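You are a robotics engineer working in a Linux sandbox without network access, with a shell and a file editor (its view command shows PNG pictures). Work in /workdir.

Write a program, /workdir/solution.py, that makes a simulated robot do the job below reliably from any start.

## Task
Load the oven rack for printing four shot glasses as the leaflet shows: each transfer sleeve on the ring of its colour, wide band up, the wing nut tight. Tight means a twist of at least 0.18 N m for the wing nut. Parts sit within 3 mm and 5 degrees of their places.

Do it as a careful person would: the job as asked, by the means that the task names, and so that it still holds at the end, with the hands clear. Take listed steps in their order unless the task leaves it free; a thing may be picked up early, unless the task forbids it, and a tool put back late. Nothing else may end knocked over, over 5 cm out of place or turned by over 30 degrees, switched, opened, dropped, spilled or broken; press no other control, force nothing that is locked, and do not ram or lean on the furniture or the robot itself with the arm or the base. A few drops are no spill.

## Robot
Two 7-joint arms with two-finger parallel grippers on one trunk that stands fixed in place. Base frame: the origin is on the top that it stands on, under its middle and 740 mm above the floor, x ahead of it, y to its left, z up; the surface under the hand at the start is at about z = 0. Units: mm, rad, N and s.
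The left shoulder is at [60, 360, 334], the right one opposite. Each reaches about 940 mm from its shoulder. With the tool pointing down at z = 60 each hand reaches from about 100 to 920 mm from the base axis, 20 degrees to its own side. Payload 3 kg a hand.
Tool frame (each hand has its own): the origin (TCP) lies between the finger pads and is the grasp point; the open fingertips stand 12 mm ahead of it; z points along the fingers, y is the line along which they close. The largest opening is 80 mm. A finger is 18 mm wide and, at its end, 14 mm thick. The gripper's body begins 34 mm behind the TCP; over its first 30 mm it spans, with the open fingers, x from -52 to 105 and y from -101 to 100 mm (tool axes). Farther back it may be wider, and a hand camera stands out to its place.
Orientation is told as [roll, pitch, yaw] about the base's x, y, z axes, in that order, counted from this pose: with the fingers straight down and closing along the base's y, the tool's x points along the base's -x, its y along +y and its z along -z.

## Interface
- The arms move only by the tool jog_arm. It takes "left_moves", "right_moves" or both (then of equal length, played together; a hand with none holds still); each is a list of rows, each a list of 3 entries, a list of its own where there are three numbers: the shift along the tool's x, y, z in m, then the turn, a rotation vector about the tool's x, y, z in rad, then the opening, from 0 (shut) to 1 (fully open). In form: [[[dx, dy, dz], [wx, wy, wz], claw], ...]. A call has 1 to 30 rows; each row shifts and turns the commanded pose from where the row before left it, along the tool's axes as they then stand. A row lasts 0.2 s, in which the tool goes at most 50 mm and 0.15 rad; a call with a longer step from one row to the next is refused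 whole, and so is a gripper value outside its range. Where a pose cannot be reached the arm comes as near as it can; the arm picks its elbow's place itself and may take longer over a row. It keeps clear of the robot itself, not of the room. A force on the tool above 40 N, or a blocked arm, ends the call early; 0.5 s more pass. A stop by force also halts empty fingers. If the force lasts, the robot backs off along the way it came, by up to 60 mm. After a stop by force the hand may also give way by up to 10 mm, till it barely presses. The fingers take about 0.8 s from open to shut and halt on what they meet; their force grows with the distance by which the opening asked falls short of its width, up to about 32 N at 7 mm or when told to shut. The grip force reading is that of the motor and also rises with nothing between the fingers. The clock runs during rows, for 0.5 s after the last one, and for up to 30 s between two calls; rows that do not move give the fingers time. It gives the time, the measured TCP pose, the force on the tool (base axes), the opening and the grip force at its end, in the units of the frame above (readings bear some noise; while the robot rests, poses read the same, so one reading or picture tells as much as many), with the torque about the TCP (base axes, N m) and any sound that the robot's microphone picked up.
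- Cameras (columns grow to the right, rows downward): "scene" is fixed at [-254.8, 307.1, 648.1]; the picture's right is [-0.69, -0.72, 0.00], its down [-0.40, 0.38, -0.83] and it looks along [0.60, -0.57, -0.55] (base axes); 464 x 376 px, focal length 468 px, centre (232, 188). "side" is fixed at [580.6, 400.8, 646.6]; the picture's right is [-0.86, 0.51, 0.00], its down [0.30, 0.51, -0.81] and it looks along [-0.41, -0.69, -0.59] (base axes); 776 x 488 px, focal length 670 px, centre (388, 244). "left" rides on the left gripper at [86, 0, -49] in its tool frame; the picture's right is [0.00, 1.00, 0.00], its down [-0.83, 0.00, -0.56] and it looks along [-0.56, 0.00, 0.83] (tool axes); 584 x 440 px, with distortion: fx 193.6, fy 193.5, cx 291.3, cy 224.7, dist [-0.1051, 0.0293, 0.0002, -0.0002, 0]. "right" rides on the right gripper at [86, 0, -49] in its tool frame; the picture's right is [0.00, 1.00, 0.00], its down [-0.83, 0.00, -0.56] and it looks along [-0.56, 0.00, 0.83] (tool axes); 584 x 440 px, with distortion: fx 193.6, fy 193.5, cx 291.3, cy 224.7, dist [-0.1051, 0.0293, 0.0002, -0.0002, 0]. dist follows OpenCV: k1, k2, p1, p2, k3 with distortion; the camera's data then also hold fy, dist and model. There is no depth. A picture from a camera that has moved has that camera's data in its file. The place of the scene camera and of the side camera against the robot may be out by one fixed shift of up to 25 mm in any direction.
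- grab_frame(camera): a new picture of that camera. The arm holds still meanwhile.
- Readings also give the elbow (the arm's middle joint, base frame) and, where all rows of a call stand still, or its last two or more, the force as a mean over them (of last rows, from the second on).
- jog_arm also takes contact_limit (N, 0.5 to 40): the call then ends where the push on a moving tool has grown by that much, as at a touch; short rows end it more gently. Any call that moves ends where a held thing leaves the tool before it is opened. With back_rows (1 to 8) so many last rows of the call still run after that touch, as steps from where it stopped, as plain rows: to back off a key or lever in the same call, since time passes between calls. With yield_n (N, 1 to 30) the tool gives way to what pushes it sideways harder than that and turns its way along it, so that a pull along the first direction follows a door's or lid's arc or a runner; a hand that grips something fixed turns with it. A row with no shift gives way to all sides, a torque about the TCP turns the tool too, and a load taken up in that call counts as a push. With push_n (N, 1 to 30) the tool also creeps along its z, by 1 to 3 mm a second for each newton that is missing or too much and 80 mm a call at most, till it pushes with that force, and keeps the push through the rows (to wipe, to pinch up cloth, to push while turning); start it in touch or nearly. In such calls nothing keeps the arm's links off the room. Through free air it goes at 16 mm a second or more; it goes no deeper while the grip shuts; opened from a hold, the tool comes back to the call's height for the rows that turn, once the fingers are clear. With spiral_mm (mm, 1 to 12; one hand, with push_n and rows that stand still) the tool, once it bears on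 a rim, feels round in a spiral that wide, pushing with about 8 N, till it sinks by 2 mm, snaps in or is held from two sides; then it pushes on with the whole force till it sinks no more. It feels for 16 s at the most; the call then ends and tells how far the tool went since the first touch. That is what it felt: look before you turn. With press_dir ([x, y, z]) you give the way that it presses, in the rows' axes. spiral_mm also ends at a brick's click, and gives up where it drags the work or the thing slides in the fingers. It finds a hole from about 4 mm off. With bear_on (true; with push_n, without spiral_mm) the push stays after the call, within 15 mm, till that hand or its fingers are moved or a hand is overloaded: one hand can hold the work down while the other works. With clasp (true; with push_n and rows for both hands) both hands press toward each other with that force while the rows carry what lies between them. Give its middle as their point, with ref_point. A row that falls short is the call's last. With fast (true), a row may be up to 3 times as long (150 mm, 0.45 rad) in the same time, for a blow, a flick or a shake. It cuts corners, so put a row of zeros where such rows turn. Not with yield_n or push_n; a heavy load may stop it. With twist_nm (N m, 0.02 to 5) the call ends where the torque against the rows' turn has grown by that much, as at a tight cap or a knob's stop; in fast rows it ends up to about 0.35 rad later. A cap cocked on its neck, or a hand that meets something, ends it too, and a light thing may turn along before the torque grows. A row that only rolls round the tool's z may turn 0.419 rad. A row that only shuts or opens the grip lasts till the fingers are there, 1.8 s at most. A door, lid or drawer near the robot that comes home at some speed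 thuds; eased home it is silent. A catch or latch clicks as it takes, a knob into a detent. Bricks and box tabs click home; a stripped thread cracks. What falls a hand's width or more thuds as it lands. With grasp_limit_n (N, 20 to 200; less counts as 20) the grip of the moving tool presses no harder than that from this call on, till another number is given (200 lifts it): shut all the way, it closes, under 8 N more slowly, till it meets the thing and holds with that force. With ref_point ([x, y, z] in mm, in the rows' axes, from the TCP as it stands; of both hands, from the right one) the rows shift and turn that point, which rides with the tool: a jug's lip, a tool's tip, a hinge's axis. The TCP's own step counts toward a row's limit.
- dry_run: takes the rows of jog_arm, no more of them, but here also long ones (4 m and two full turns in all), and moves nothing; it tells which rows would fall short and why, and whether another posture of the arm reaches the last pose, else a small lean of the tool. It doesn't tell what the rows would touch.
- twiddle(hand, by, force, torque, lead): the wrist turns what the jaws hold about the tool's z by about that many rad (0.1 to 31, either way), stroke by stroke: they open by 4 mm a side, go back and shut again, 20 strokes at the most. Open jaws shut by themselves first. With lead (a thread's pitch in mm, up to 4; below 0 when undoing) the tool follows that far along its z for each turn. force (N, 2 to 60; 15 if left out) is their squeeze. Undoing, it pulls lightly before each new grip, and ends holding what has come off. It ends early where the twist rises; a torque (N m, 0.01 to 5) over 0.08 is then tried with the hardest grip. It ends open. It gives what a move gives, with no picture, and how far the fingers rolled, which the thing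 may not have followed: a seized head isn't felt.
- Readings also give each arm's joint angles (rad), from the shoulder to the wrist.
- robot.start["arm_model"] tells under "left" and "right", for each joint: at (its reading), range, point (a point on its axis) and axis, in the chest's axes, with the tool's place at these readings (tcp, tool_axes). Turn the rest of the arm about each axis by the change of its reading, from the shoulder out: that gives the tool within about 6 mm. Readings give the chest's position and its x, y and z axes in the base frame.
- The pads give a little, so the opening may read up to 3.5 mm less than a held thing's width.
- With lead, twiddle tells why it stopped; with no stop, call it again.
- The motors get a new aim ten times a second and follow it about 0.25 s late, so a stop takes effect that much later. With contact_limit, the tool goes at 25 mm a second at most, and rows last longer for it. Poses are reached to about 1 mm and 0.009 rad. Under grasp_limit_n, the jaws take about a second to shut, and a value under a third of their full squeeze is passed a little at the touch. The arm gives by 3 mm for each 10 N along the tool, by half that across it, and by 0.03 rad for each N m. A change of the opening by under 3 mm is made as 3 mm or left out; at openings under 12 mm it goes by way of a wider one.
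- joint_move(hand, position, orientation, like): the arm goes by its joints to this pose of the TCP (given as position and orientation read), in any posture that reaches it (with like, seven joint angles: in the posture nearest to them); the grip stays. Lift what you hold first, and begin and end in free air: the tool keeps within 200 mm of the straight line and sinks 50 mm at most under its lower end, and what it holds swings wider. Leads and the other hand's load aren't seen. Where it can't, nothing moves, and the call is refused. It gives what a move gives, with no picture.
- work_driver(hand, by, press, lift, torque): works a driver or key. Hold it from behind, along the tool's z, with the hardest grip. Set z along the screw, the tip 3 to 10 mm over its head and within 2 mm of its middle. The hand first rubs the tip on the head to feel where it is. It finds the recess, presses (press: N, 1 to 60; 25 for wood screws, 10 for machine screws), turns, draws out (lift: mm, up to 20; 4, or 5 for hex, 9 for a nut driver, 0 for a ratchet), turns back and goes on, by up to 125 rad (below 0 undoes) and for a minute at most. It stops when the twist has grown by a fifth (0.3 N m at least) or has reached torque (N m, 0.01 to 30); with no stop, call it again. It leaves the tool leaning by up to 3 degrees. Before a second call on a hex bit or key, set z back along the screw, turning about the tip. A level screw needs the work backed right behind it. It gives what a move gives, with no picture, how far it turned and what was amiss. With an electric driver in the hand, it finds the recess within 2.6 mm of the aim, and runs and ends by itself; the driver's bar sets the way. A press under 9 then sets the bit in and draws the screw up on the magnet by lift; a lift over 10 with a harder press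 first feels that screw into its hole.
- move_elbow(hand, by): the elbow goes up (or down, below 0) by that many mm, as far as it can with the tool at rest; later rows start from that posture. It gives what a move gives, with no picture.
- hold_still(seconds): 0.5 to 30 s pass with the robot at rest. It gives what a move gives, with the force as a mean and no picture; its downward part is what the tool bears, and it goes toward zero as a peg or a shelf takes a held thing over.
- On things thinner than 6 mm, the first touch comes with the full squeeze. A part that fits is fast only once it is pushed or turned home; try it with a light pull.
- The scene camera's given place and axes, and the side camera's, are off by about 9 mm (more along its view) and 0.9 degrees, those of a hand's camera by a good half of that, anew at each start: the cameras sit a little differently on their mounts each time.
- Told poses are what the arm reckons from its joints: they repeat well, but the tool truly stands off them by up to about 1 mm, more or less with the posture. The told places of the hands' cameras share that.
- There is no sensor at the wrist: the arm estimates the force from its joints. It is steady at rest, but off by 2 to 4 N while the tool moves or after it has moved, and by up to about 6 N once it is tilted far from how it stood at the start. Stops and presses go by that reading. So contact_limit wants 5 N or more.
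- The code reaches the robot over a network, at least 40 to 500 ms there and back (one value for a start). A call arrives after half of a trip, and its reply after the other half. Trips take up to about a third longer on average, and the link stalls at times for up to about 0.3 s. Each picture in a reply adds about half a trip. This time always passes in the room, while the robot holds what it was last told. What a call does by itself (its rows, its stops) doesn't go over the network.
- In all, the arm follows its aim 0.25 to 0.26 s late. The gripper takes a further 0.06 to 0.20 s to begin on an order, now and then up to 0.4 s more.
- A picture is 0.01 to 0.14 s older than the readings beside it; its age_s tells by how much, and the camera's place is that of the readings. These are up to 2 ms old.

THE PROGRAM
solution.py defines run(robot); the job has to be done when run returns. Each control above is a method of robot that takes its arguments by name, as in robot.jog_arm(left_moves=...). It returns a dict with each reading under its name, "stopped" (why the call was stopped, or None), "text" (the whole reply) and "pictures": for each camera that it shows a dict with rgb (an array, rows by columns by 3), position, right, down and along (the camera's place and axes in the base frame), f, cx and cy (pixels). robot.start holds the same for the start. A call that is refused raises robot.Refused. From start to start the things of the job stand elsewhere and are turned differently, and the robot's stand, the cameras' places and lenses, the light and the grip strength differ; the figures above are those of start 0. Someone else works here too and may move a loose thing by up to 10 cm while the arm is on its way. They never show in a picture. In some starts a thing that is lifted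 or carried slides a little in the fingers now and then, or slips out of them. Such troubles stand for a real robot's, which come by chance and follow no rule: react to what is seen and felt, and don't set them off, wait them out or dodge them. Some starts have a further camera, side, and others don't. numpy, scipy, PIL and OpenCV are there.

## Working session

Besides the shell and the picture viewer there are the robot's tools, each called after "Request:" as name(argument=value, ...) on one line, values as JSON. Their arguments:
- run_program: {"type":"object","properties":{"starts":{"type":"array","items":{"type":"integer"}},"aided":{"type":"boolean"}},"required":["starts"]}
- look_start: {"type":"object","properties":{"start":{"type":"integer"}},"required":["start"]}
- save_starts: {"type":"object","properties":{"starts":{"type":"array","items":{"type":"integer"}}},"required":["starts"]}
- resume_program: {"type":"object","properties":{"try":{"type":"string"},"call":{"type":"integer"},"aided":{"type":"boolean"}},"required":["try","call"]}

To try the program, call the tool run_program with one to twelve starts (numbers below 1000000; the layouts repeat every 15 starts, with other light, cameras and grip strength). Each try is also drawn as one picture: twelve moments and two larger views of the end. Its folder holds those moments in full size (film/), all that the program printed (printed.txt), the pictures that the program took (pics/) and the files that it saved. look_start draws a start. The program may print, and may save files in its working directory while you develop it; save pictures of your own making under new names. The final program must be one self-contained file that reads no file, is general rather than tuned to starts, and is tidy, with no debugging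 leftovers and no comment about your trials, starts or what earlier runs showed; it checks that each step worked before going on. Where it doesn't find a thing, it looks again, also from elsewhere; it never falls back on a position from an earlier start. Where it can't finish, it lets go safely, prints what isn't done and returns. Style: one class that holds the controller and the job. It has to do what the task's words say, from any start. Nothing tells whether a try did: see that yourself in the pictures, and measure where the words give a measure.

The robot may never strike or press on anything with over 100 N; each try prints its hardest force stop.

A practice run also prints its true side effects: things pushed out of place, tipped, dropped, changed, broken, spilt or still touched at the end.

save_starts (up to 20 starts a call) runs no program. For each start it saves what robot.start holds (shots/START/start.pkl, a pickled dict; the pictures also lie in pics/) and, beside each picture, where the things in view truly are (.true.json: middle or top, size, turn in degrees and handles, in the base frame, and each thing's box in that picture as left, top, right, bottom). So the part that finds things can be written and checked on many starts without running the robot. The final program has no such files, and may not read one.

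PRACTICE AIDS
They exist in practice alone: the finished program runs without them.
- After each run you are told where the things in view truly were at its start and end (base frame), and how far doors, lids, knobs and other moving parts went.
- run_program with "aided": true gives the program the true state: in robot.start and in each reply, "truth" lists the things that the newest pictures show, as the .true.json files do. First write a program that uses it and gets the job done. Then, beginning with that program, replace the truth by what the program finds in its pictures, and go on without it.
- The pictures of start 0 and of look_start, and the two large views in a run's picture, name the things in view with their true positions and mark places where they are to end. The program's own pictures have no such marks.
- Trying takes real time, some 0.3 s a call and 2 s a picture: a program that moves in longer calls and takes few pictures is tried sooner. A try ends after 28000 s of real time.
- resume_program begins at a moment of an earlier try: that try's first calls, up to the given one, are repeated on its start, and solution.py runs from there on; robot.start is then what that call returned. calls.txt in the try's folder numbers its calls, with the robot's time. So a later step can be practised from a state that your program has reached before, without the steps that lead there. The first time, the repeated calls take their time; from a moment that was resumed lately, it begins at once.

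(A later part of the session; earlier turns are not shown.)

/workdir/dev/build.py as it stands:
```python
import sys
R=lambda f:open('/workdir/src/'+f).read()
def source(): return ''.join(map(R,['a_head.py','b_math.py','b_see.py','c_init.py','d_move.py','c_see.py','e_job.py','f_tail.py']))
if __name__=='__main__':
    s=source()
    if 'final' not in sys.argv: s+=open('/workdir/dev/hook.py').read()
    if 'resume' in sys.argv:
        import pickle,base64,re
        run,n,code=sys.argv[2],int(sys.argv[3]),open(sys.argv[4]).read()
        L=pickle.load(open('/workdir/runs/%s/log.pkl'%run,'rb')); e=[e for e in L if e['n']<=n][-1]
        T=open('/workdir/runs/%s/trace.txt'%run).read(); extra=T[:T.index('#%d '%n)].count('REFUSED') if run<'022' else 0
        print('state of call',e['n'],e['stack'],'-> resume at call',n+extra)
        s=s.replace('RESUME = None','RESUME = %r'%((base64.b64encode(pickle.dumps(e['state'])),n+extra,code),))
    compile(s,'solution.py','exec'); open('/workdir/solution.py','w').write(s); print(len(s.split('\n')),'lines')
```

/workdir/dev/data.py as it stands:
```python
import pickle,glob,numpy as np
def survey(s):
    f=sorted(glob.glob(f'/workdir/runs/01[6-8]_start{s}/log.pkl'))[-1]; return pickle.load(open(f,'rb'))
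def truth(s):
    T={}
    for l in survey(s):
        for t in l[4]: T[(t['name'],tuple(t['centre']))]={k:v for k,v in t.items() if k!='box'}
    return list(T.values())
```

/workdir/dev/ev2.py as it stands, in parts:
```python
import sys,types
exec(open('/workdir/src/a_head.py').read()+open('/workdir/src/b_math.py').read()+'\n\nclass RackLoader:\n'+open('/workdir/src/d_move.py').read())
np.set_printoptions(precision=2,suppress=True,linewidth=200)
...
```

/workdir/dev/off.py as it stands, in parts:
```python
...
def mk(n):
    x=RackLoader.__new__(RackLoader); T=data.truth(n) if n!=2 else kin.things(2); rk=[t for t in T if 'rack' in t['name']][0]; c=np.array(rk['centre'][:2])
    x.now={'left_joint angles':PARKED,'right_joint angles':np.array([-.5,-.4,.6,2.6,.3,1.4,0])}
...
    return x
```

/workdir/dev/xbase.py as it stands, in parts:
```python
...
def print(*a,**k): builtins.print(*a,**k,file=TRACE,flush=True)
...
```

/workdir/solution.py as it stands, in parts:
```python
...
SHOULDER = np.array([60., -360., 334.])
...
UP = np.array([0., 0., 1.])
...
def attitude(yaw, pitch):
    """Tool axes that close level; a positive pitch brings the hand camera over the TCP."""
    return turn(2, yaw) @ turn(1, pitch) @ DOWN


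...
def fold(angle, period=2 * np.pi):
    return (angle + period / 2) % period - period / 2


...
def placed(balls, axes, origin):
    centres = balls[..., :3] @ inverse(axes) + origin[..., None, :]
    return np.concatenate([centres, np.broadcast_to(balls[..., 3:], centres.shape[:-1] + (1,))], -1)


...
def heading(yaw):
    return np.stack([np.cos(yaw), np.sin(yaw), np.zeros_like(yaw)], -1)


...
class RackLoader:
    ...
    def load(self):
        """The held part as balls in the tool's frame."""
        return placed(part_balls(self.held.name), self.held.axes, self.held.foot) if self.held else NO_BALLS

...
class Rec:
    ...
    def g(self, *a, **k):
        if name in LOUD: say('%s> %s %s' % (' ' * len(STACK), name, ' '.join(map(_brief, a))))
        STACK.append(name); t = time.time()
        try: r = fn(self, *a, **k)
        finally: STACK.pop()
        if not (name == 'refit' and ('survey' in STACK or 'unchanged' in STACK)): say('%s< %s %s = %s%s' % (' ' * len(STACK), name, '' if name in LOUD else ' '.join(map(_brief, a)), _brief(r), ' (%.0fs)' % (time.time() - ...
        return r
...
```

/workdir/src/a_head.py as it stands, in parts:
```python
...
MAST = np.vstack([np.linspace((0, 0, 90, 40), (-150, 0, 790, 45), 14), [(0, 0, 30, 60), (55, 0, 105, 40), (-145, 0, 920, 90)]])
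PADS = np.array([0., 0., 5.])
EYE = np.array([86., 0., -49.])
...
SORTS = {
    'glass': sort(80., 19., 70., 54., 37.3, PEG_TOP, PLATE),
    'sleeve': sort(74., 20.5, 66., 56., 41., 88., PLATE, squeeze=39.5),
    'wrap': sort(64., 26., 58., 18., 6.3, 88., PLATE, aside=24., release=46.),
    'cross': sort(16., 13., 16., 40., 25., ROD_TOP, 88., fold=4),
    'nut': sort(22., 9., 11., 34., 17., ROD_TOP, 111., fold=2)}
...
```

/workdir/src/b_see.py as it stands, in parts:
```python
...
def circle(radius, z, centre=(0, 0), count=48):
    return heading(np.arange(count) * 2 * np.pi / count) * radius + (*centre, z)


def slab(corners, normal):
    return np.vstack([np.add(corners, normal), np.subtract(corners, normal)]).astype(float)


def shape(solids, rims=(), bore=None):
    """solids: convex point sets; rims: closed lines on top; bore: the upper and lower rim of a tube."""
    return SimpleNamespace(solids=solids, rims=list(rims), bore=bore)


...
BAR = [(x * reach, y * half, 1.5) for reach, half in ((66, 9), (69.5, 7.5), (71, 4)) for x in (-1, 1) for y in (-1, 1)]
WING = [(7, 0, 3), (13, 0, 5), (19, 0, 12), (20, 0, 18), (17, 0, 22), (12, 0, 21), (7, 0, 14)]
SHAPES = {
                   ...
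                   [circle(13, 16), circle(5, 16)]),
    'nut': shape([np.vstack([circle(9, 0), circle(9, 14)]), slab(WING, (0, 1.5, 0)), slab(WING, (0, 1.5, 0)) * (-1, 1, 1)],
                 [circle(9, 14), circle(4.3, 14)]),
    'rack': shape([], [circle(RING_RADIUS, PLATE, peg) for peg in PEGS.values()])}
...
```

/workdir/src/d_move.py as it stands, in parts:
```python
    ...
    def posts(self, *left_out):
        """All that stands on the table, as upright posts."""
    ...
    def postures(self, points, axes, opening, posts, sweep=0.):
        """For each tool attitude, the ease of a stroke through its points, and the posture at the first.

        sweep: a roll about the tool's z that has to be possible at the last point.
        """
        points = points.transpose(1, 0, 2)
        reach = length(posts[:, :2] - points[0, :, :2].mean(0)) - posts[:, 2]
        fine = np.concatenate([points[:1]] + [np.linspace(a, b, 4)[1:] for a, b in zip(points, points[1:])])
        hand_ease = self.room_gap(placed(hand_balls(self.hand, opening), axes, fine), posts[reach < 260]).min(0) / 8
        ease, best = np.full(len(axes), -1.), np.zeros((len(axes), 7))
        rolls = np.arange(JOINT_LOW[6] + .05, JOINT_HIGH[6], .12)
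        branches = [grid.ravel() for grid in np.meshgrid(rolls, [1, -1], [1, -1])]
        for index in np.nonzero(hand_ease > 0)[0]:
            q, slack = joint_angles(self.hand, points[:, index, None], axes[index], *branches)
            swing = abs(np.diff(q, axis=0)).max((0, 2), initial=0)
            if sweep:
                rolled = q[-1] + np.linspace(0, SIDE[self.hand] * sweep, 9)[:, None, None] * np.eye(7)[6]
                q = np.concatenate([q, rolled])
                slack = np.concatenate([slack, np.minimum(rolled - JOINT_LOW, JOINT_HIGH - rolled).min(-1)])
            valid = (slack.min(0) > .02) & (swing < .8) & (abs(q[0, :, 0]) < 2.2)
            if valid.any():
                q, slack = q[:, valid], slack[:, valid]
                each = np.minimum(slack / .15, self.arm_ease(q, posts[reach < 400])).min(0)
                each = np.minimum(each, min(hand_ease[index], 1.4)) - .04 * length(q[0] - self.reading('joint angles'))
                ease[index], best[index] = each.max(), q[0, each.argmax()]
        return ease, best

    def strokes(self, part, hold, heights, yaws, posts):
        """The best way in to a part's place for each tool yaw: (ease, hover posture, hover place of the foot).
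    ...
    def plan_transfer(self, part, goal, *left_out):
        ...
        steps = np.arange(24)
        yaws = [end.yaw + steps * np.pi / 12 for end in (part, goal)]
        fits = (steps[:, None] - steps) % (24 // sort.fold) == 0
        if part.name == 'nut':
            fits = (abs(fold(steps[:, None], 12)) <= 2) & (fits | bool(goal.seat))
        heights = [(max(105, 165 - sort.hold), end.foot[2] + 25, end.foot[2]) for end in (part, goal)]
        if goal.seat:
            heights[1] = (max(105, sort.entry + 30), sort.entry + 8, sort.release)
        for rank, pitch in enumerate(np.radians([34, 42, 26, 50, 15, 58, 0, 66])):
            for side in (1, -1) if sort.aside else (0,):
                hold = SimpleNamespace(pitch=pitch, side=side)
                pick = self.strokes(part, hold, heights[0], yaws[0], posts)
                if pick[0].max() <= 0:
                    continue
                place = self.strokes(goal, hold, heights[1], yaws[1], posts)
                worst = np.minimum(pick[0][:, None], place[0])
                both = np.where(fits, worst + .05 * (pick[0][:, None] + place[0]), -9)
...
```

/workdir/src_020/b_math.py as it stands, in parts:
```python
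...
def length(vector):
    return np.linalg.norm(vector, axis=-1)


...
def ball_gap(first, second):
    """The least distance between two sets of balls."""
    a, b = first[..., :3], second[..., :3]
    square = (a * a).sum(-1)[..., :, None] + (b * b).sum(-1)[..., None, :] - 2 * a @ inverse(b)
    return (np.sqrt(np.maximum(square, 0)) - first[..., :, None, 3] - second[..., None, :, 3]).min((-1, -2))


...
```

View /workdir/start0/pics/000_side.png

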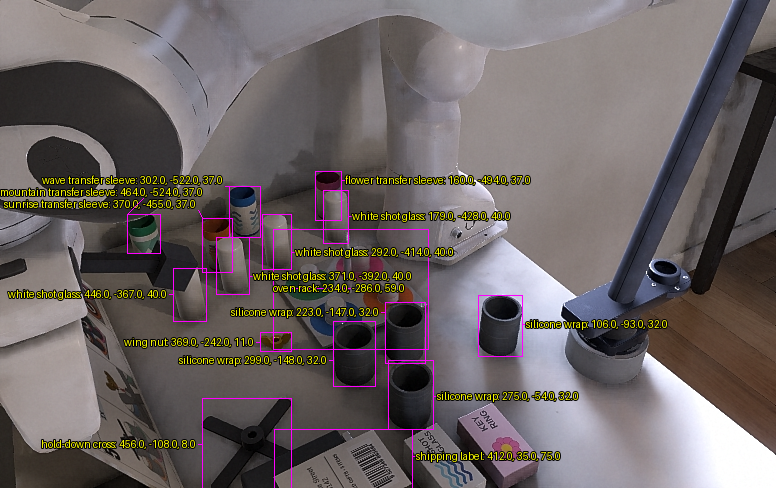

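```bash
cd /workdir; ls runs/021_start6 runs/022_start0 runs/023_start0; cat dev/dry.py dev/dry2.py dev/feas.py; cat dev/nutfit.py | head -50
```

```text
runs/021_start6:
calls.txt
film
film.png
log.pkl
pics
printed.txt
solution.py
state.pkl
trace.txt

runs/022_start0:
calls.txt
film
film.png
log.pkl
pics
printed.txt
solution.py
state.pkl
trace.txt

runs/023_start0:
calls.txt
dry.pkl
film
film.png
log.pkl
pics
printed.txt
solution.py
state.pkl
trace.txt
from st import *
import re,collections
D=pickle.load(open('/workdir/runs/023_start0/dry.pkl','rb')); rows=[]; why=collections.Counter()
for az,z,pitch,yaw,t in D:
    m=re.search(r'\(row (\d+): ([^;]*); short by ([\d.]+) mm and ([\d.]+)',t)
    if not m: why[t[:40]]+=1; continue
    why[(m.group(2)[:50],int(m.group(1))>2)]+=1
    if int(m.group(1))>3: rows.append((az,z,pitch,yaw,330-10*(int(m.group(1))-2)+float(m.group(3)),m.group(2),float(m.group(4))))
if __name__=='__main__':
    for k,v in why.most_common(): print(v,k)
from dry import *
B=[r for r in rows if 'body' in r[5] and r[6]<.02]; az,z,pitch,yaw,r=np.array([b[:5] for b in B]).T
A=attitude(yaw,pitch); tcp=SHOULDER*(1,1,0)+z[:,None]*UP+heading(az)*r[:,None]
rel=np.degrees(fold(yaw-az))
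H=placed(hand_balls('right',56),A,tcp); stand=np.vstack([placed(LINKS[0],np.eye(3),SHOULDER),placed(LINKS[1][:3],np.eye(3),SHOULDER)])
g=ball_gap(H,stand)
if __name__=='__main__':
  for p in (0,26,42,66,86):
    m=np.nonzero((abs(np.degrees(pitch)-p)<1)&(z>=70)&(z<=100))[0]; m=m[np.argsort(rel[m])]
    print('pitch',p,' '.join('%d:%d/%d'%(rel[i],r[i],g[i]) for i in m))
  for zz in (20,70,100,130,175): print(zz,np.percentile(g[z==zz],[5,25,50,75,95]))
from off import *
def show(h): return 'NONE' if h is None else '%.2f(p%.0f %.1f/%.1f)'%(h.ease,np.degrees(h.pitch),h.pick.ease,h.place.ease)
for n in map(int,sys.argv[2:]):
    x=mk(n); t0=time.time(); to=x.plan_rack_shift() if sys.argv[1]=='1' else None; out=[]
    if to is not None: x.rack.foot[:2]=to
    pegs=x.seats('glass')
    print('START',n,'shift',None if to is None else to-x.home,'near r %.0f'%length(x.on_rack(*PEGS[pegs[0]],0)[:2]-SHOULDER[:2]),'rL %.0f'%length(x.rack.foot[:2]-[60,360]),end=' ')
    for name in SORTS:
        left=x.seats(name)
        while left:
            best=None
            for c in left:
                goal=thing(name,x.on_rack(*PEGS.get(c,(0,0)),SORTS[name].seat),x.rack.yaw+np.pi/4*(name=='cross'),seat=c)
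                p=max([p for p in x.parts if p.name==name and not p.seat and p.colour in(False,c)],key=lambda p:length(p.foot[:2]-SHOULDER[:2]))
                h=x.plan_transfer(p,goal); e=h.ease if h else -1
                if best is None or e>best[0]: best=e,c,p,goal,h
                if e>.5 or name!='sleeve': break
            e,c,p,goal,h=best; left.remove(c)
            if e<.45: print(name,c,show(h),end='; ')
            if h: x.now['right_joint angles']=h.place.q
            p.foot,p.yaw,p.seat=goal.foot,goal.yaw,c; p.axes=turn(2,p.yaw)
    print('   %.0f s'%(time.time()-t0),flush=True)
from st import *
L=log('021_start6'); data=[]
for k,e in enumerate(L):
    t=[t for t in e['truth'] if 'nut' in t['name']]
    if not t or t[0]['tilt']>0: continue
    t=t[0]
    if length(e['picture']['position']-t['centre'])>190 or (t['foot_top_z'][0] not in (0,111,104)): continue
    x=at('021_start6',k,L); 
    if x.hand=='left': x.mount=at('021_start6',L=L).mount
    x.held=None; v=view_of(x,e); data.append((v,np.array([*t['centre'][:2],t['foot_top_z'][0]]),np.radians(t['yaw'])))
print(len(data))
def build(p):
    r,h,bore,th,cx,cz,a,b,ang,root=p
    t=np.linspace(0,2*np.pi,14,endpoint=False); e=np.stack([a*np.cos(t),0*t,b*np.sin(t)],1)@turn(1,-ang).T+(cx,0,cz)
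    W=np.vstack([e,[(8,0,root)]])
    SHAPES['nut']=shape([np.vstack([circle(r,0),circle(r,h)]),slab(W,(0,th,0)),slab(W,(0,th,0))*(-1,1,1)],[circle(r,h),circle(bore,h)]); return W
def score(show=False):
    q=[]
    for v,f,yaw in data:
        p,Q=match([('nut',NO_BALLS,lambda p:(v,f+p[:3],turn(2,yaw+p[3]/50)))],(2,2,.3,.3),(2.5,1.5)); q.append(Q)
        if show: print(f,p,round(Q,2))
    return np.mean(q)
print('old',score())
p=np.array([9,12.2,4.3,1.5,14.5,14,9,5.5,.9,4]); st=np.array([.3,.6,.3,.3,.7,.7,.7,.6,.15,1.5]); build(p); best=score(); print(best)
for it in range(6):
    for i in range(len(p)):
        for s in (1,-1):
            q=p.copy(); q[i]+=s*st[i]; build(q); v=score()
            if v>best: best,p=v,q; break
    print(best,p,flush=True); st*=.75 if it else 1
print(build(p)); score(True)
from mont import mont
ims=[]
for v,f,yaw in data[-8:]:
    pp,Q=match([('nut',NO_BALLS,lambda p:(v,f+p[:3],turn(2,yaw+p[3]/50)))],(2,2,.3,.3),(2.5,1.5)); f=f+pp[:3]; A=turn(2,yaw+pp[3]/50)
    c=project(v,f+11*UP); h=int(193/length(v.eye-f)*32); im=cv2.resize(cv2.getRectSubPix(v.rgb.astype(np.uint8),(2*h+1,2*h+1),tuple(c)),(330,330),interpolation=cv2.INTER_CUBIC)
    for u in project(v,f+outline('nut',(v.eye-f)@A,.01)[0]@A.T): cv2.circle(im,tuple(np.rint((u-c)*330/(2*h+1)+164.5).astype(int)),1,(255,0,255),-1)
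    ims.append(im)
mont(ims,'/workdir/tmp/m.png',4,1,1.3)
```

```bash
cd /workdir/dev; cat off.py; python dry.py; python dry2.py; python - <<'E'
import pickle
D=pickle.load(open('/workdir/runs/023_start0/dry.pkl','rb')); print(len(D)); print(D[5]); print(D[100])
E
cat ../runs/023_start0/solution.py | grep -n "RESUME = " | cut -c1-50; ls /workdir/tmp | head -40
```

```text
import sys,pickle,time; sys.path.insert(0,'/workdir/dev')
import data,kin
R=lambda f:open(f).read()
import build; exec(build.source())
np.set_printoptions(precision=2,suppress=True,linewidth=220)
COL=dict(wave='blue',mountain='green',flower='pink',sunrise='orange')
def parts_of(T):
    out=[]
    for t in T:
        n=t['name'].split()[-1]
        if n in SORTS:
            yaw=np.radians(t['yaw']+45*(n=='cross'))*(n in('cross','nut'))
            out.append(SimpleNamespace(name=n,colour=COL.get(t["name"].split()[0],False),foot=np.array([*t['centre'][:2],0.]),yaw=yaw,axes=turn(2,yaw),seat=None))
    return out
def clutter_of(T,c):
    fy=35 if c[1]>-330 else -65
    out=[[x,y,15,80] for x in np.linspace(388,488,6) for y in np.linspace(fy-50,fy+50,6)]+[[x,y,15,50] for x in np.linspace(180,335,8) for y in (fy+5,fy+25)]
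    for t in T:
        if t['name']=='leaflet':
            A=turn(2,np.radians(t['yaw']+90))[:2,:2]
            out+=[[*(t['centre'][:2]+A@[-85+z*.55,y]),15,z+10] for z in range(10,280,25) for y in range(-205,210,20)]
    return np.array(out,float)
def mk(n):
    x=RackLoader.__new__(RackLoader); T=data.truth(n) if n!=2 else kin.things(2); rk=[t for t in T if 'rack' in t['name']][0]; c=np.array(rk['centre'][:2])
    x.now={'left_joint angles':PARKED,'right_joint angles':np.array([-.5,-.4,.6,2.6,.3,1.4,0])}
    x.rack=SimpleNamespace(foot=np.array([*c,0.]),yaw=np.radians(rk['yaw']+90),axes=turn(2,np.radians(rk['yaw']+90))); x.home=c.copy(); x.parts=parts_of(T); x.clutter=clutter_of(T,c)
    x.wall=-583 if c[1]>-330 else -682; x.opening={'left':80,'right':80}; x.hand='right'; x.held=None; x.shifted=np.zeros(2); x.random=np.random.default_rng(0)
    return x
946 ("the arm would meet the robot's body", True)
362 ('joint 4 at its end (1 is at the shoulder)', True)
98 ('joint 2, 4 at its end (1 is at the shoulder)', True)
36 ("the arm would meet the robot's body", False)
15 ('joint 4 at its end (1 is at the shoulder)', False)
7 ('joint 1, 4 at its end (1 is at the shoulder)', True)
7 ('joint 2, 4 at its end (1 is at the shoulder)', False)
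7 ('joint 4, 7 at its end (1 is at the shoulder)', True)
5 ('joint 2, 7 at its end (1 is at the shoulder)', False)
4 every row is in reach
4 ('joint 4, 6 at its end (1 is at the shoulder)', True)
3 ('joint 4, 5 at its end (1 is at the shoulder)', True)
2 ('joint 5, 6 at its end (1 is at the shoulder)', False)
2 ('joint 2, 6 at its end (1 is at the shoulder)', False)
1 ('joint 4, 7 at its end (1 is at the shoulder)', False)
1 ('joint 2, 4, 7 at its end (1 is at the shoulder)', False)
pitch 0 -170:280/169 -153:290/176 -151:290/176 -141:290/164 166:280/169 167:280/169
pitch 26 -141:254/94 -34:179/63 27:174/55 34:177/61 76:215/63 88:250/93 101:264/97 140:260/100 171:274/115
pitch 42 -68:156/29 -65:156/30 -65:154/32 -63:156/36 -51:143/43 -51:140/36 -50:140/41 -49:150/51 -44:139/38 -39:130/32 -30:120/23 -30:121/25 -26:118/22 -23:122/25 -18:121/23 -17:110/12 -13:108/8 -12:108/8 -12:105/6 -8:109/8 -6:103/4 -5:104/5 1:106/5 3:117/16 4:108/7 7:109/8 8:117/16 20:130/32 73:187/45 84:209/57
pitch 66 -99:208/45 -98:206/40 -92:201/44 -86:178/30 -83:171/23 -80:171/31 -80:181/36 -80:174/35 -71:160/29 -69:159/35 -65:160/48 -64:152/31 -59:148/46 -54:144/40 -48:139/41 -44:141/40 -43:147/47 -42:136/40 -42:145/49 -37:129/32 -35:134/38 -35:129/37 -33:122/31 -22:114/30 -8:104/25 -4:106/33 -3:102/30 2:104/33 10:121/40 16:125/44 17:123/37 18:125/43 25:135/44 25:127/40 34:132/37 37:146/49 53:149/49 53:144/40 55:150/49 57:158/56 63:160/51 66:160/46 69:164/39 78:181/44 83:191/45 85:183/32 93:193/32 96:206/42 96:205/44 96:202/38 105:215/42 107:213/41 108:215/37
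pitch 86 -108:209/31 -107:210/33 -103:210/37 -101:206/34 -99:203/33 -97:195/32 -96:190/24 -93:190/27 -81:179/34 -76:165/30 -76:157/28 -75:156/29 -70:159/36 -65:149/38 -59:151/45 -58:150/44 -55:149/48 -48:146/44 -46:140/43 -42:142/43 -37:127/31 -27:130/39 -25:118/28 -4:100/24 0:111/37 3:114/42 7:116/37 8:109/34 10:109/29 15:120/41 16:123/43 17:115/30 32:139/49 39:141/43 39:134/40 43:145/49 50:154/51 61:150/47 66:149/39 71:164/38 74:169/37 75:163/35 76:173/42 88:186/35 89:195/40 97:208/44 100:204/33 102:203/35 105:214/37
20 [ 2.92 22.18 30.36 35.77 42.65]
70 [17.81 32.61 38.37 42.8  68.14]
100 [26.37 35.42 41.47 46.64 85.36]
130 [ 28.96  38.77  46.02  54.31 164.7 ]
175 [ 11.8   16.03  28.95  61.66 138.85]
1500
(-0.5656791155127295, np.int64(175), np.float64(0.2617993877991494), -1.1744381755246365, 'right hand would fall short: row 16, 17, 18, 19, 20, 21, 22, 23, 24, 25, 26, 27, 28 (row 16: joint 2, 4 at its end (1 is at the shoulder); short by 7.0 mm and 0.0 rad; no clear posture reaches the last pose from here)')
(-0.9095899969996195, np.int64(100), np.float64(0.8726646259971648), -0.6914362526541613, "right hand would fall short: row 24, 25, 26, 27, 28 (row 24: the arm would meet the robot's body; short by 6.0 mm and 0.0 rad; no clear posture reaches the last pose from here)")
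1285:RESUME = (b'gASVQgoAAAAAAAB9lCiMBGhhbmSUjAVya
a.png
a.txt
b.png
b.txt
cal.pkl
e1.py
f1.txt
f2.txt
leaf.png
m.png
m2.png
m_right.png
m_scene.png
m_side.png
map.png
n.png
t.py
x0.npy
```

```bash
cd /workdir/dev; python - <<'E'
import re,base64,pickle
s=open('/workdir/runs/023_start0/solution.py').read()
i=s.index('RESUME = (b'); l=s[i:s.index('\n',i)]; R=eval(l[9:]); print(R[2])
E
cat > dry3.py <<'E'
from dry import *
from scipy.optimize import least_squares
B=[r for r in rows if 'body' in r[5] and r[6]<.02 and r[2]>.7]; az,z,pitch,yaw,r=np.array([b[:5] for b in B]).T
A=attitude(yaw,pitch); tcp=SHOULDER*(1,1,0)+z[:,None]*UP+heading(az)*r[:,None]; rel=np.degrees(fold(yaw-az))
def gap(p):
    y1,z1,r1,z2,r2,y2,z3,r3,x0,y0,k=p
    H=np.vstack([np.linspace((0,-y1,z1,r1),(0,y1,z1,r1),9),np.linspace((0,-y2,z2,r2),(0,y2,z2,r2),5),[(0,0,z3,r3)]])
    H=placed(H,A,tcp)
    return (np.hypot(H[...,0]-60-x0,H[...,1]+360-y0)-H[...,3]-60-k*(H[...,2]-100)/100).min(-1)
p0=np.array([75,-60,60,0,40,20,-130,60,0,0,0.])
o=least_squares(gap,p0,loss='soft_l1',f_scale=3); print(o.x); g=gap(o.x); print(len(g),np.percentile(g,[1,5,25,50,75,95,99]))
for zz in (20,70,100,130,175): print(zz,np.percentile(g[z==zz],[5,25,50,75,95]))
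for a in np.arange(-1.8,1.8,.3):
    m=(az>a)&(az<a+.3)
    if m.any(): print('%.1f'%a,np.percentile(g[m],[5,25,50,75,95]))
E
python dry3.py
```

```text
import re
globals().update(x=x,rec=rec)
def main():
    R=np.random.default_rng(1); out=[]
    x.travel(np.array([-.3,-.5,.1,2.3,0,1.5,-.2])); s0,A0=x.pose()
    for k in range(1500):
        az=R.uniform(-1.45,.5); z=R.choice([20,70,100,130,175]); pitch=np.radians(R.choice([0,15,26,34,42,50,58,66,76,86])); 
        yaw=az+R.uniform(-1,1)*(np.pi if pitch<.5 else 1.9)
        A=attitude(yaw,pitch); d=heading(np.array(az)); P=SHOULDER*(1,1,0)+z*UP
        spin=Rotation.from_matrix(A0.T@A).as_rotvec()
        rows=[[[0,0,0],spin.tolist(),.7],[((P+d*330-s0)@A/1000).tolist(),[0,0,0],.7]]+[[(-d*10@A/1000).tolist(),[0,0,0],.7]]*26
        try: t=rec.r.dry_run(right_moves=rows)['text']
        except rec.Refused as e: t='REF '+str(e)
        out.append((az,z,pitch,yaw,t))
        if k<12: say(np.array(out[-1][:4]),t[:330])
    pickle.dump(out,open('dry.pkl','wb'))
main()

[  67.35  -57.17   72.32  -13.58   61.05   44.44 -799.09  130.77    6.08    6.94   -1.81]
740 [-34.62 -28.34  -4.21   0.47   2.92   6.28  22.42]
20 [-26.65 -13.04  -2.6    0.05  10.03]
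70 [-2.41  0.09  1.38  3.17  4.92]
100 [-1.87  0.48  2.14  3.68  6.12]
130 [-3.09 -0.29  1.87  3.86  5.93]
175 [-34.36 -28.34 -22.93  -8.75  19.83]
-1.5 [-24.64  -3.6    0.98   3.33   9.82]
-1.2 [-22.44  -3.51   0.46   2.75   5.98]
-0.9 [-28.14  -6.69  -0.08   2.7    5.64]
-0.6 [-26.98  -2.91   0.75   3.5    5.08]
-0.3 [-29.92  -2.42   0.87   3.1    6.3 ]
0.0 [-30.2   -6.67  -0.41   2.18   6.01]
0.3 [-33.05  -3.05   0.62   2.4    6.2 ]
```

```bash
cd /workdir/dev; cat > dry3.py <<'E'
from dry import *
from scipy.optimize import least_squares
B=[r for r in rows if 'body' in r[5] and r[6]<.02 and r[2]>.7]; az,z,pitch,yaw,r=np.array([b[:5] for b in B]).T
A=attitude(yaw,pitch); tcp=SHOULDER*(1,1,0)+z[:,None]*UP+heading(az)*r[:,None]; rel=np.degrees(fold(yaw-az))
def gap(p):
    y1,z1,r1,z2,r2,y2,za,zb,rc,x0=p
    H=np.vstack([np.linspace((0,-y1,z1,r1),(0,y1,z1,r1),7),np.linspace((0,-y2,z2,r2),(0,y2,z2,r2),3)])
    S=np.vstack([np.linspace((60+x0,-360,za,70),(60+x0,-360,zb,70),4),np.linspace((60,-360,180,rc),(60,-360,334,rc),6)])
    return ball_gap(placed(H,A,tcp),S)
p0=np.array([75,-60,60,0,40,20,50,120,40,0.])
o=least_squares(gap,p0,loss='soft_l1',f_scale=3); print(o.x); g=gap(o.x); print(len(g),np.percentile(g,[1,5,25,50,75,95,99]))
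for zz in (20,70,100,130,175): print(zz,np.percentile(g[z==zz],[5,25,50,75,95]))
for a in np.arange(-1.5,.6,.3):
    m=(az>a)&(az<a+.3)
    if m.any(): print('%.1f'%a,np.percentile(g[m],[5,25,50,75,95]))
for a in np.unique(pitch): print(round(np.degrees(a)),np.percentile(g[pitch==a],[5,25,50,75,95]))
for i in np.argsort(-g)[:15]: print(z[i],round(np.degrees(pitch[i])),round(rel[i]),round(np.degrees(az[i])),round(r[i]),round(g[i]))
E
python dry3.py
```

```text
[ 75.61 -51.03  48.74  -5.59  39.12  47.43  72.67 107.19  50.9   12.86]
740 [-15.03  -7.05  -2.87  -0.22   3.63  19.09  35.28]
20 [-13.58  -3.24   0.36   5.85  19.76]
70 [-5.22 -3.01 -1.28  0.73  6.79]
100 [-6.18 -2.28 -0.52  1.2   7.1 ]
130 [-2.79  0.52  2.09  4.82 11.04]
175 [-8.87 -4.92 -2.65 13.43 36.37]
-1.5 [-7.26 -2.38 -0.54  3.84 20.1 ]
-1.2 [-6.85 -3.01 -1.21  1.57 19.99]
-0.9 [-9.99 -3.8  -1.51  0.41 14.78]
-0.6 [-8.8  -3.29 -1.25  1.5  16.79]
-0.3 [-6.55 -3.01 -0.24  2.76 19.47]
0.0 [-5.5  -1.42  2.37  6.53 18.55]
0.3 [-5.95 -0.75  2.44  8.38 21.39]
42 [-3.72 -0.85  3.71 16.92 30.08]
50 [-3.   -1.22  1.89 10.97 28.2 ]
58 [-4.65 -2.14  0.71  3.3   9.47]
66 [-6.31 -2.64 -0.3   2.15  8.38]
76 [-11.47  -4.54  -1.5    1.21   5.73]
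86 [-13.02  -5.35  -2.34   1.52   7.48]
175.0 42 105 -80 265 84
175.0 50 107 22 266 80
175.0 42 99 2 249 71
175.0 42 97 -1 240 63
175.0 50 98 -35 234 56
175.0 58 104 12 235 51
175.0 42 -5 -57 130 37
100.0 50 103 0 247 36
175.0 50 92 27 205 34
20.0 42 2 -3 141 31
175.0 42 68 -74 172 30
175.0 42 67 -11 172 30
20.0 42 10 -28 139 30
175.0 50 90 -66 199 29
20.0 42 -2 -59 132 29
```

```bash
cd /workdir; python - <<'E'
import re
p='src/a_head.py'; s=open(p).read()
s=s.replace("PADS = np.array","""# The hand and the arm's stand with the margins by which the robot keeps them apart.
HAND_ZONE = np.vstack([np.linspace((0, -75, -51, 49), (0, 75, -51, 49), 7), np.linspace((0, -47, -6, 39), (0, 47, -6, 39), 3)])
STAND_ZONE = np.vstack([np.linspace((73, -360, 70, 70), (73, -360, 110, 70), 3), np.linspace((60, -360, 180, 51), (60, -360, 334, 51), 6)])
PADS = np.array""",1)
open(p,'w').write(s)
p='src/d_move.py'; s=open(p).read()
s=s.replace("""        ease, best = np.full(len(axes), -1.)""","""        hand_ease = np.minimum(hand_ease, ball_gap(placed(HAND_ZONE, axes, fine), STAND_ZONE).min(0) / 12 - .2)
        ease, best = np.full(len(axes), -1.)""",1)
s=s.replace("[34, 42, 26, 50, 15, 58, 0, 66]","[34, 42, 26, 50, 15, 58, 0, 66, 76, 86]")
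open(p,'w').write(s)
p='src/b_see.py'; s=open(p).read()
s=s.replace("WING = [(7, 0, 3), (13, 0, 5), (19, 0, 12), (20, 0, 18), (17, 0, 22), (12, 0, 21), (7, 0, 14)]",
"WING = [(x, 0, z) for x, z in ((8, 1), (14.8, 5.9), (17.6, 8.7), (19.7, 12.4), (20.7, 16.2), (20.2, 19.5), (18.5, 21.6),\n                              (15.9, 22), (12.9, 20.7), (10, 17.9), (7.9, 14.3), (6.9, 10.4))]")
s=s.replace("""shape([np.vstack([circle(9, 0), circle(9, 14)]), slab(WING, (0, 1.5, 0)), slab(WING, (0, 1.5, 0)) * (-1, 1, 1)],
                 [circle(9, 14), circle(4.3, 14)])""","""shape([np.vstack([circle(9, 0), circle(9, 12.2)]), slab(WING, (0, 1.8, 0)), slab(WING, (0, 1.8, 0)) * (-1, 1, 1)],
                 [circle(9, 12.2), circle(4.3, 12.2)])""")
open(p,'w').write(s)
E
cd dev; (OMP_NUM_THREADS=1 python feas.py 1 0 1 2 3 4 5 6 7 > ../tmp/f1.txt 2>&1 &); OMP_NUM_THREADS=1 timeout 570 python feas.py 1 8 9 10 11 12 13 14 > ../tmp/f2.txt 2>&1; sleep 5; cat ../tmp/f1.txt ../tmp/f2.txt
```

```text
START 0 shift [20. 20.] near r 159 rL 655 glass pink -0.00(p58 1.3/0.2); sleeve pink NONE;    6 s
START 1 shift None near r 191 rL 792 sleeve pink 0.32(p26 0.4/0.5);    5 s
START 2 shift [28. 28.] near r 174 rL 653 sleeve pink 0.29(p42 0.6/0.3);    5 s
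START 3 shift [ 8. 16.] near r 167 rL 770 glass orange 0.39(p42 1.1/0.4);    6 s
START 4 shift [16.  4.] near r 184 rL 789    4 s
START 5 shift [36.  8.] near r 182 rL 774    3 s
START 6 shift [40.  0.] near r 170 rL 787 sleeve orange 0.26(p42 1.4/0.3);    8 s
START 8 shift [36. 16.] near r 176 rL 761    4 s
START 9 shift [16. 16.] near r 166 rL 756    4 s
START 10 shift [24. 12.] near r 181 rL 774    3 s
START 11 shift None near r 190 rL 780 sleeve pink 0.04(p42 0.1/0.9);    6 s
START 12 shift [24. 12.] near r 183 rL 783 sleeve pink 0.30(p34 0.3/1.0);    5 s
START 13 shift [12.  8.] near r 178 rL 775 sleeve pink NONE;    5 s
START 14 shift [ 28. -12.] near r 178 rL 784    6 s
```

```bash
cd /workdir/dev; cat ../tmp/f1.txt | tail -2; cat > near.py <<'E'
from off import *
for n in range(15):
    x=mk(n); print(n,'wall',x.wall,'rack',x.rack.foot[:2].round(),end=' ')
    for p in x.parts:
        r=length((p.foot-SHOULDER)[:2])
        if r<215: print(p.name,p.colour or '',p.foot[:2].round(),'r%.0f'%r,end='; ')
    print()
def pickmap(x,p,pitches=(0,15,26,34,42,50,58,66,76,86),side=0):
    s=SORTS[p.name]; yaws=np.radians(np.arange(-120,121,7.5)); print('      ',' '.join('%4d'%a for a in np.degrees(yaws)))
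    for pitch in pitches:
        e,q,h=x.strokes(p,SimpleNamespace(pitch=np.radians(pitch),side=side),(max(105,165-s.hold),25,0),yaws,x.posts(p))
        print('p%3d  '%pitch,' '.join('%4.1f'%a if a>-1 else '   .' for a in e))
for n in (0,13,11):
    x=mk(n); p=[p for p in x.parts if p.colour=='pink'][0]; x.parts=[q for q in x.parts if q is p or q.name not in('glass','sleeve')]
    print(n,p.foot); pickmap(x,p)
E
python near.py
```

```text
START 6 shift [40.  0.] near r 170 rL 787 sleeve orange 0.26(p42 1.4/0.3);    8 s
START 7 shift [16.  0.] near r 176 rL 684 sleeve pink NONE;    6 s
0 wall -583 rack [ 234. -286.] glass  [ 179. -428.] r137; sleeve pink [ 160. -494.] r167; 
1 wall -682 rack [ 291. -398.] glass  [ 159. -516.] r185; wrap  [ 179. -243.] r167; 
2 wall -583 rack [ 239. -287.] glass  [ 177. -419.] r131; sleeve pink [ 218. -494.] r207; 
3 wall -682 rack [ 261. -397.] glass  [ 131. -512.] r168; wrap  [ 229. -237.] r209; wrap  [ 117. -171.] r197; 
4 wall -682 rack [ 269. -400.] glass  [ 128. -497.] r153; wrap  [ 179. -263.] r154; 
5 wall -682 rack [ 245. -390.] wrap  [ 220. -243.] r198; 
6 wall -682 rack [ 237. -397.] wrap  [ 176. -252.] r158; 
7 wall -583 rack [ 255. -291.] glass  [ 211. -423.] r164; wrap  [ 104. -204.] r162; sleeve pink [ 181. -501.] r186; 
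8 wall -682 rack [ 238. -386.] wrap  [ 226. -246.] r201; sleeve pink [ 134. -516.] r173; wrap  [ 157. -185.] r200; 
9 wall -682 rack [ 247. -384.] wrap  [ 226. -247.] r201; 
10 wall -682 rack [ 257. -394.] wrap  [ 221. -237.] r203; wrap  [ 134. -159.] r214; 
11 wall -682 rack [ 293. -384.] glass  [ 130. -490.] r148; wrap  [ 150. -267.] r129; 
12 wall -682 rack [ 259. -403.] wrap  [ 218. -250.] r193; wrap  [ 134. -160.] r213; 
13 wall -682 rack [ 269. -391.] wrap  [ 219. -258.] r189; sleeve pink [  91. -480.] r124; 
14 wall -682 rack [ 255. -380.] glass  [ 161. -513.] r183; wrap  [ 223. -245.] r199; 
0 [ 160. -494.    0.]
       -119 -112 -105  -97  -90  -82  -75  -67  -59  -52  -45  -37  -29  -22  -14   -7    0    7   14   22   29   37   45   52   59   67   75   82   90   97  105  112  119
p  0      .    .    .    .    .    .    .    .    .    .    .    .    .    .    .    .    .    .    .    .    .    .    .    .    .    .    .    .    .    .    .    .    .
p 15      .    .    .    .    .    .    .    .    .    .    .    .    .    .    .    .    .    .    .    .    .    .    .    .    .    .    .    .    .    .    .    .    .
p 26      .    .    .    .    .    .    .    .    .    .    .    .    .    .    .    .    .    .    .    .    .    .    .    .    .    .    .    .    .    .    .    .    .
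p 34      .    .    .    .    .    .    .    .    .    .    .    .    .    .    .    .    .    .    .    .    .    .    .    .    .    .    .    .    .    .    .    .    .
p 42      .    .    .    .    .    .    .    .    .    .    .    .    .    .    .    .    .    .    .    .    .    .    .    .    .    .    .    .    .    .    .    .    .
p 50      .    .    .    .    .    .    .    .    .    .    .    .    .    .    .    .    .    .    .    .    .    .    .    .    .    .    .    .    .    .    .    .    .
p 58      .    .    .    .    .    .    .    .    .    .    .    .    .    .    .    .    .    .  0.0    .    .    .    .    .    .    .    .    .    .    .    .    .    .
p 66      .    .    .    .    .    .    .    .    .    .    .    .    .    .    .    .    .    .  0.1    .    .    .    .    .    .    .    .    .    .    .    .    .    .
p 76      .    .    .    .    .    .    .    .    .    .    .    .    .    .    .    .    .    .  0.3    .    .    .    .    .    .    .    .    .    .    .    .    .    .
p 86      .    .    .    .    .    .    .    .    .    .    .    .    .    .    .    .    .    .  0.4    .    .    .    .    .    .    .    .    .    .    .    .    .    .
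13 [  91. -480.    0.]
       -119 -112 -105  -97  -90  -82  -75  -67  -59  -52  -45  -37  -29  -22  -14   -7    0    7   14   22   29   37   45   52   59   67   75   82   90   97  105  112  119
p  0      .    .    .    .    .    .    .    .    .    .    .    .    .    .    .    .    .    .    .    .    .    .    .    .    .    .    .    .    .    .    .    .    .
p 15      .    .    .    .    .    .    .    .    .    .    .    .    .    .    .    .    .    .    .    .    .    .    .    .    .    .    .    .    .    .    .    .    .
p 26      .    .    .    .    .    .    .    .    .    .    .    .    .    .    .    .    .    .    .    .    .    .    .    .    .    .    .    .    .    .    .    .    .
p 34      .    .    .    .    .    .    .    .    .    .    .    .    .    .    .    .    .    .    .    .    .    .    .    .    .    .    .    .    .    .    .    .    .
p 42      .    .    .    .    .    . -0.9 -0.6 -0.2  0.1    .    .    .    .    .    .    .    .    .    .    .    .    .    .    .    .    .    .    .    .    .    .    .
p 50      .    .    .    .    .    .    .    .    . -0.4    .    .    .    .    .    .    .    .    .    .    .    .    .    .    .    .    .    .    .    .    .    .    .
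p 58      .    .    .    .    .    .    .    .    .    .    .    .    .    .    .    .    .    .    .    .    .    .    .    .    .    .    .    .    .    .    .    .    .
p 66      .    .    .    .    .    .    .    .    .    .    .    .    .    .    .    .    .    .    .    .    .    .    .    .    .    .    .    .    .    .    .    .    .
p 76      .    .    .    .    .    .    .    .    .    .    .    .    .    .    .    .    .    .    .    .    .    .    .    .    .    .    .    .    .    .    .    .    .
p 86      .    .    .    .    .    .    .    .    .    .    .    .    .    .    .    .    .    .    .    .    .    .    .    .    .    .    .    .    .    .    .    .    .
11 [ 100. -583.    0.]
       -119 -112 -105  -97  -90  -82  -75  -67  -59  -52  -45  -37  -29  -22  -14   -7    0    7   14   22   29   37   45   52   59   67   75   82   90   97  105  112  119
p  0      .    .    .    .    .    .    .    .    .    .    .    .    .    .    .    .    .    .    .    .    .    .    .    .    .    .    .    .    .    .    .    .    .
p 15   -0.6 -0.7 -0.9    .    .    . -0.9 -0.7 -0.6 -0.4 -0.2    .    .    .    .    .    .    .    .    .    . -0.5 -0.2 -0.1 -0.5 -0.8 -0.4    .    .    .    .    .    .
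p 26      .    .    .    .    .    .    .    .    .    .    .    .    .    .    .    .    .    .    .    . -0.0  0.3 -0.1 -0.9    .    .    .    .    .    .    .    .    .
p 34      .    .    .    .    .    .    .    .    .    .    .    .    .    .    .    .    .    .    .    .    .  0.3 -0.2 -0.9    .    .    .    .    .    .    .    .    .
p 42      .    .    .    .    .    .    .    .    .    .    .    .    .    .    .    .    .  0.2  0.0    .    .  0.2 -0.1    .    .    .    .    .    .    .    .    .    .
p 50      .    .    .    .    .    .    .    .    .    .    .    .    .    .    .    .    .  0.3  0.0    .    .  0.1 -0.1 -0.8    .    .    .    .    .    .    .    .    .
p 58      .    .    .    .    .    .    .    .    .    .    .    .    .    .    .    .    .  0.4  0.1 -1.0    .    .  0.4 -0.1    .    .    .    .    .    .    .    .    .
p 66      .    .    .    .    .    .    .    .    .    .    .    .    .    .    .    .    .  0.5  0.7  0.2 -0.5    .  0.1  0.2 -0.7    .    .    .    .    .    .    .    .
p 76      .    .    .    .    .    .    .    .    .    .    .    .    .    .    .    .    .  0.6  1.2  1.0  0.6 -0.5    . -0.9 -0.1 -0.3    .    .    .    .    .    .    .
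p 86      .    .    .    .    .    .    .    .    .    .    .    .    .    .    .    .    .  0.6  0.5 -0.0 -0.2 -0.7    .    .    .    .    .    .    .    .    .    .    .
```

```bash
cd /workdir; grep -n "> transfer <nut\|> tighten\|> insert rod" runs/021_start6/trace.txt | cut -c1-150; n=$(grep -n "> transfer <nut" runs/021_start6/trace.txt | tail -1 | cut -d: -f1); sed -n "$n,+62p" runs/021_start6/trace.txt | sed 's/  */ /g' | cut -c1-190
```

```text
835:    > insert rod 2.44
874:  > transfer <nut [ 444.46 -345.09   -0.  ] y168 q0.60> <nut [ 277.31 -396.37  111.64] y5 @rod> {pitch=0.59 side=0 ease=0.85 pick={yaw=8.95 ease=0
900:    > insert rod 0.08
1034:  > transfer <nut [ 442.08 -345.16   -0.  ] y167 q0.60> <nut [ 277.93 -396.88  111.24] y5 @rod> {pitch=0.45 side=0 ease=0.94 pick={yaw=8.94 ease=
1091:  > transfer <nut [ 440.63 -343.29   -0.  ] y172 q0.56> <nut [ 277.75 -396.81  111.24] y5 @rod> {pitch=0.59 side=0 ease=0.60 pick={yaw=3.53 ease=
1113:    > insert rod 5.58
1224:  > transfer <nut [ 438.46 -343.86   -0.  ] y168 q0.59> <nut [ 277.63 -397.17  111.7 ] y5 @rod> {pitch=0.45 side=0 ease=0.94 pick={yaw=8.96 ease=
1250:    > insert rod -0.18
1300:> tighten 
 > transfer <nut [ 438.46 -343.86 -0. ] y168 q0.59> <nut [ 277.63 -397.17 111.7 ] y5 @rod> {pitch=0.45 side=0 ease=0.94 pick={yaw=8.96 ease=1.02 hover=[ 438.46 -343.86 154. ]} place={yaw=5.8
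 > fetch <nut [ 438.46 -343.86 -0. ] y168 q0.59> {pitch=0.45 side=0 ease=0.94 pick={yaw=8.96 ease=1.02 hover=[ 438.46 -343.86 154. ]} place={yaw=5.84 ease=1.16 hover=[ 313.84 -414.16 148. ]}
 #597 joint r t714 [534.6, -291.4, 265.5] [44, 25, -139] F [1.8, 1.0, 0.1] Tz -0.18 w 33.8 0.1 q [-1.3, -0.4, 1.8, 2.5, 1.9, -0.4, 1.2] 
 #598 joint r t716 [436.7, -342.6, 169.1] [0, 26, 153] F [1.0, -0.9, 0.8] Tz -0.07 w 33.8 0.1 q [-1.5, -0.1, 1.9, 2.6, 2.4, -0.3, 1.6] 
 #599 jog_a r t716 [436.4, -342.9, 169.4] [0, 26, 153] F [1.0, 0.0, -0.4] Tz -0.15 w 33.8 0.1 
 #600 pic [196]
 < refit <nut [ 438.46 -343.86 -0. ] y168 q0.59> [view] [6 4 2.50 1.50] = <nut [ 440.12 -343.14 -0. ] y170 q0.61>
 < sight <nut [ 440.12 -343.14 -0. ] y170 q0.59> = True
 #601 jog_a r t719 [437.8, -342.0, 40.7] [0, 26, 155] F [1.5, -0.9, 0.6] Tz 0.04 w 33.8 0.0 
 #602 pic [197]
 < refit <nut [ 440.12 -343.14 -0. ] y170 q0.59> [view] [6 4 2.50 1.50] = <nut [ 440.84 -344.13 -0. ] y168 q0.60>
 < sight <nut [ 440.84 -344.13 -0. ] y168 q0.59> = True
 #603 jog_a r t720 [438.7, -343.2, 37.2] [0, 26, 153] F [2.8, 0.2, 0.5] Tz -0.04 w 33.8 0.0 
 #604 jog_a r t721 [438.9, -343.7, 15.4] [0, 26, 153] F [0.1, 0.6, 1.2] Tz -0.13 w 33.8 0.0 {'contact_limit': 7} 
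 #605 jog_a r t722 [438.8, -343.6, 15.3] [0, 26, 153] F [0.6, 0.5, 0.4] Tz -0.22 w 16.0 39.8 
 #606 jog_a r t724 [439.5, -343.3, 40.9] [0, 26, 153] F [1.9, 0.3, -1.7] Tz -0.29 w 16.0 40.1 
 #607 jog_a r t726 [437.4, -342.9, 169.5] [0, 26, 153] F [1.9, -0.5, 0.0] Tz -0.28 w 16.0 40.2 
 #608 pic [198]
 TRUTH wing nut [437.0, -343.0, 165.0] yaw -2.0 tilt 1 [154.0, 176.0]
 < measure_held view = [0.48 [ 0.6 0.6 -0.35 -0.17 0.47 2.72]]
 < fetch = True (13s)
 > deliver <nut [ 440.84 -344.13 -0. ] y168 q0.59> <nut [ 277.63 -397.17 111.7 ] y5 @rod> {yaw=5.84 ease=1.16 hover=[ 313.84 -414.16 148. ]} -0.18
 REFUSED joint_move [515.6776993883884, -468.23443231919117, 170.0080240995989] it found no way there; nothing moved
 #609 joint r t728 [498.8, -410.5, 166.4] [13, 30, -167] F [1.1, 0.6, 1.7] Tz -0.09 w 16.0 40.3 q [-1.6, -0.3, 1.8, 2.6, 2.1, 0.1, 1.2] 
 #610 joint r t729 [515.2, -468.2, 170.2] [24, 21, -129] F [2.8, 1.5, -0.7] Tz -0.18 w 16.0 39.5 q [-1.7, -0.5, 1.6, 2.6, 1.8, 0.4, 0.7] 
 #611 joint r t732 [316.0, -415.2, 164.0] [0, 26, -25] F [3.8, -0.1, -2.3] Tz -0.12 w 16.0 39.7 q [-1.6, -1.2, 1.4, 2.7, 1.0, 1.7, -0.7] 
 > insert rod -0.18
 #612 pic [199]
 TRUTH wing nut [316.0, -415.0, 159.0] yaw 179.0 tilt 1 [148.0, 170.0]
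 < measure_held view = [0.50 [ 0.3 0.13 -0.37 -0.16 0.42 -0.26]]
 < refit <rack [ 277.63 -397.17 0.7 ] y5 q0.71> [view] [6 4 2.50 1.50] = <rack [ 276.84 -397.09 0.56] y5 q0.79>
 < aim rod = [ 276.84 -397.09 111.56]
 #613 jog_a r t733 [277.3, -398.3, 141.5] [0, 25, -28] F [2.6, -2.1, -1.7] Tz 0.13 w 16.0 40.2 
 #614 pic [200]
 < measure_held view = [0.48 [ 0.77 -0.11 -0.34 -0.13 0.21 0.17]]
 < refit <rack [ 276.84 -397.09 0.56] y5 q0.79> [view] [6 4 2.50 1.50] = <rack [ 276.68 -397.24 0.51] y5 q0.73>
 < aim rod = [ 276.68 -397.24 111.51]
 #615 jog_a r t734 [277.0, -397.5, 142.2] [0, 25, -28] F [1.6, -2.0, -2.3] Tz -0.04 w 16.0 40.0 
 #616 pic [201]
 TRUTH wing nut [277.0, -397.0, 138.0] yaw 176.0 tilt 2 [126.0, 149.0]
 < measure_held view = [0.48 [ 0.27 -0.09 -0.44 -0.12 -0.54 0.06]]
 < refit <rack [ 276.68 -397.24 0.51] y5 q0.73> [view] [6 4 2.50 1.50] = <rack [ 276.73 -397.18 0.77] y5 q0.69>
 < aim rod = [ 276.73 -397.18 111.77]
 #617 jog_a r t735 [276.1, -398.2, 141.9] [1, 25, -28] F [2.2, -1.2, -2.9] Tz 0.0 w 16.0 39.6 
 #618 pic [202]
 < measure_held view = [0.48 [ 0.34 0.32 0.07 -0.11 0.01 -0.14]]
 < refit <rack [ 276.73 -397.18 0.77] y5 q0.69> [view] [6 4 2.50 1.50] = <rack [ 277.09 -397.16 0.8 ] y5 q0.73>
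 < aim rod = [ 277.09 -397.16 111.8 ]
 #619 jog_a r t736 [277.0, -397.6, 143.0] [1, 26, -27] F [1.3, -0.2, -2.6] Tz -0.03 w 16.0 40.8 
 #620 jog_a r t738 [276.0, -398.1, 132.6] [1, 25, -28] F [3.1, -1.3, -1.8] Tz -0.15 w 16.0 40.4 {'contact_limit': 6} STOP stopped in row 1 (right hand): the force on the tool changed by as m
 #621 jog_a r t739 [276.5, -397.7, 142.7] [1, 26, -27] F [0.8, -0.7, -3.0] Tz -0.18 w 16.0 40.1 
 #622 pic [203]
 < measure_held view = [0.50 [-0.14 -0.28 -0.31 -0.16 -0.21 -0.01]]
 < refit <rack [ 277.09 -397.16 0.8 ] y5 q0.73> [view] [6 4 2.50 1.50] = <rack [ 276.74 -397.16 0.83] y5 q0.72>
 < aim rod = [ 276.74 -397.16 111.83]
 #623 jog_a r t741 [277.3, -397.2, 127.0] [1, 26, -28] F [6.3, 0.2, -2.2] Tz 0.15 w 16.0 39.9 {'contact_limit': 6} STOP stopped in row 1 (right hand): the force on the tool changed by as muc
 < insert = True (11s)
 #624 jog_a r t742 [277.3, -397.2, 127.0] [1, 26, -28] F [3.4, -1.2, -0.3] Tz 0.15 w 34.0 0.1 
 #625 jog_a r t743 [276.3, -397.6, 152.7] [1, 25, -27] F [1.8, -0.5, -2.5] Tz -0.23 w 34.0 0.0 
 #626 jog_a r t744 [314.5, -415.0, 165.1] [1, 26, -28] F [1.3, -3.2, -2.1] Tz -0.32 w 34.0 0.1 
 #627 pic [204]
 TRUTH wing nut [277.0, -397.0, 122.0] yaw 176.0 tilt 0 [111.0, 133.0]
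 < refit <nut [ 277.61 -396.6 111.7 ] y-10 q0.59 @rod> [view] = <nut [ 276.86 -396.69 111.7 ] y-6 q0.64 @rod>
```

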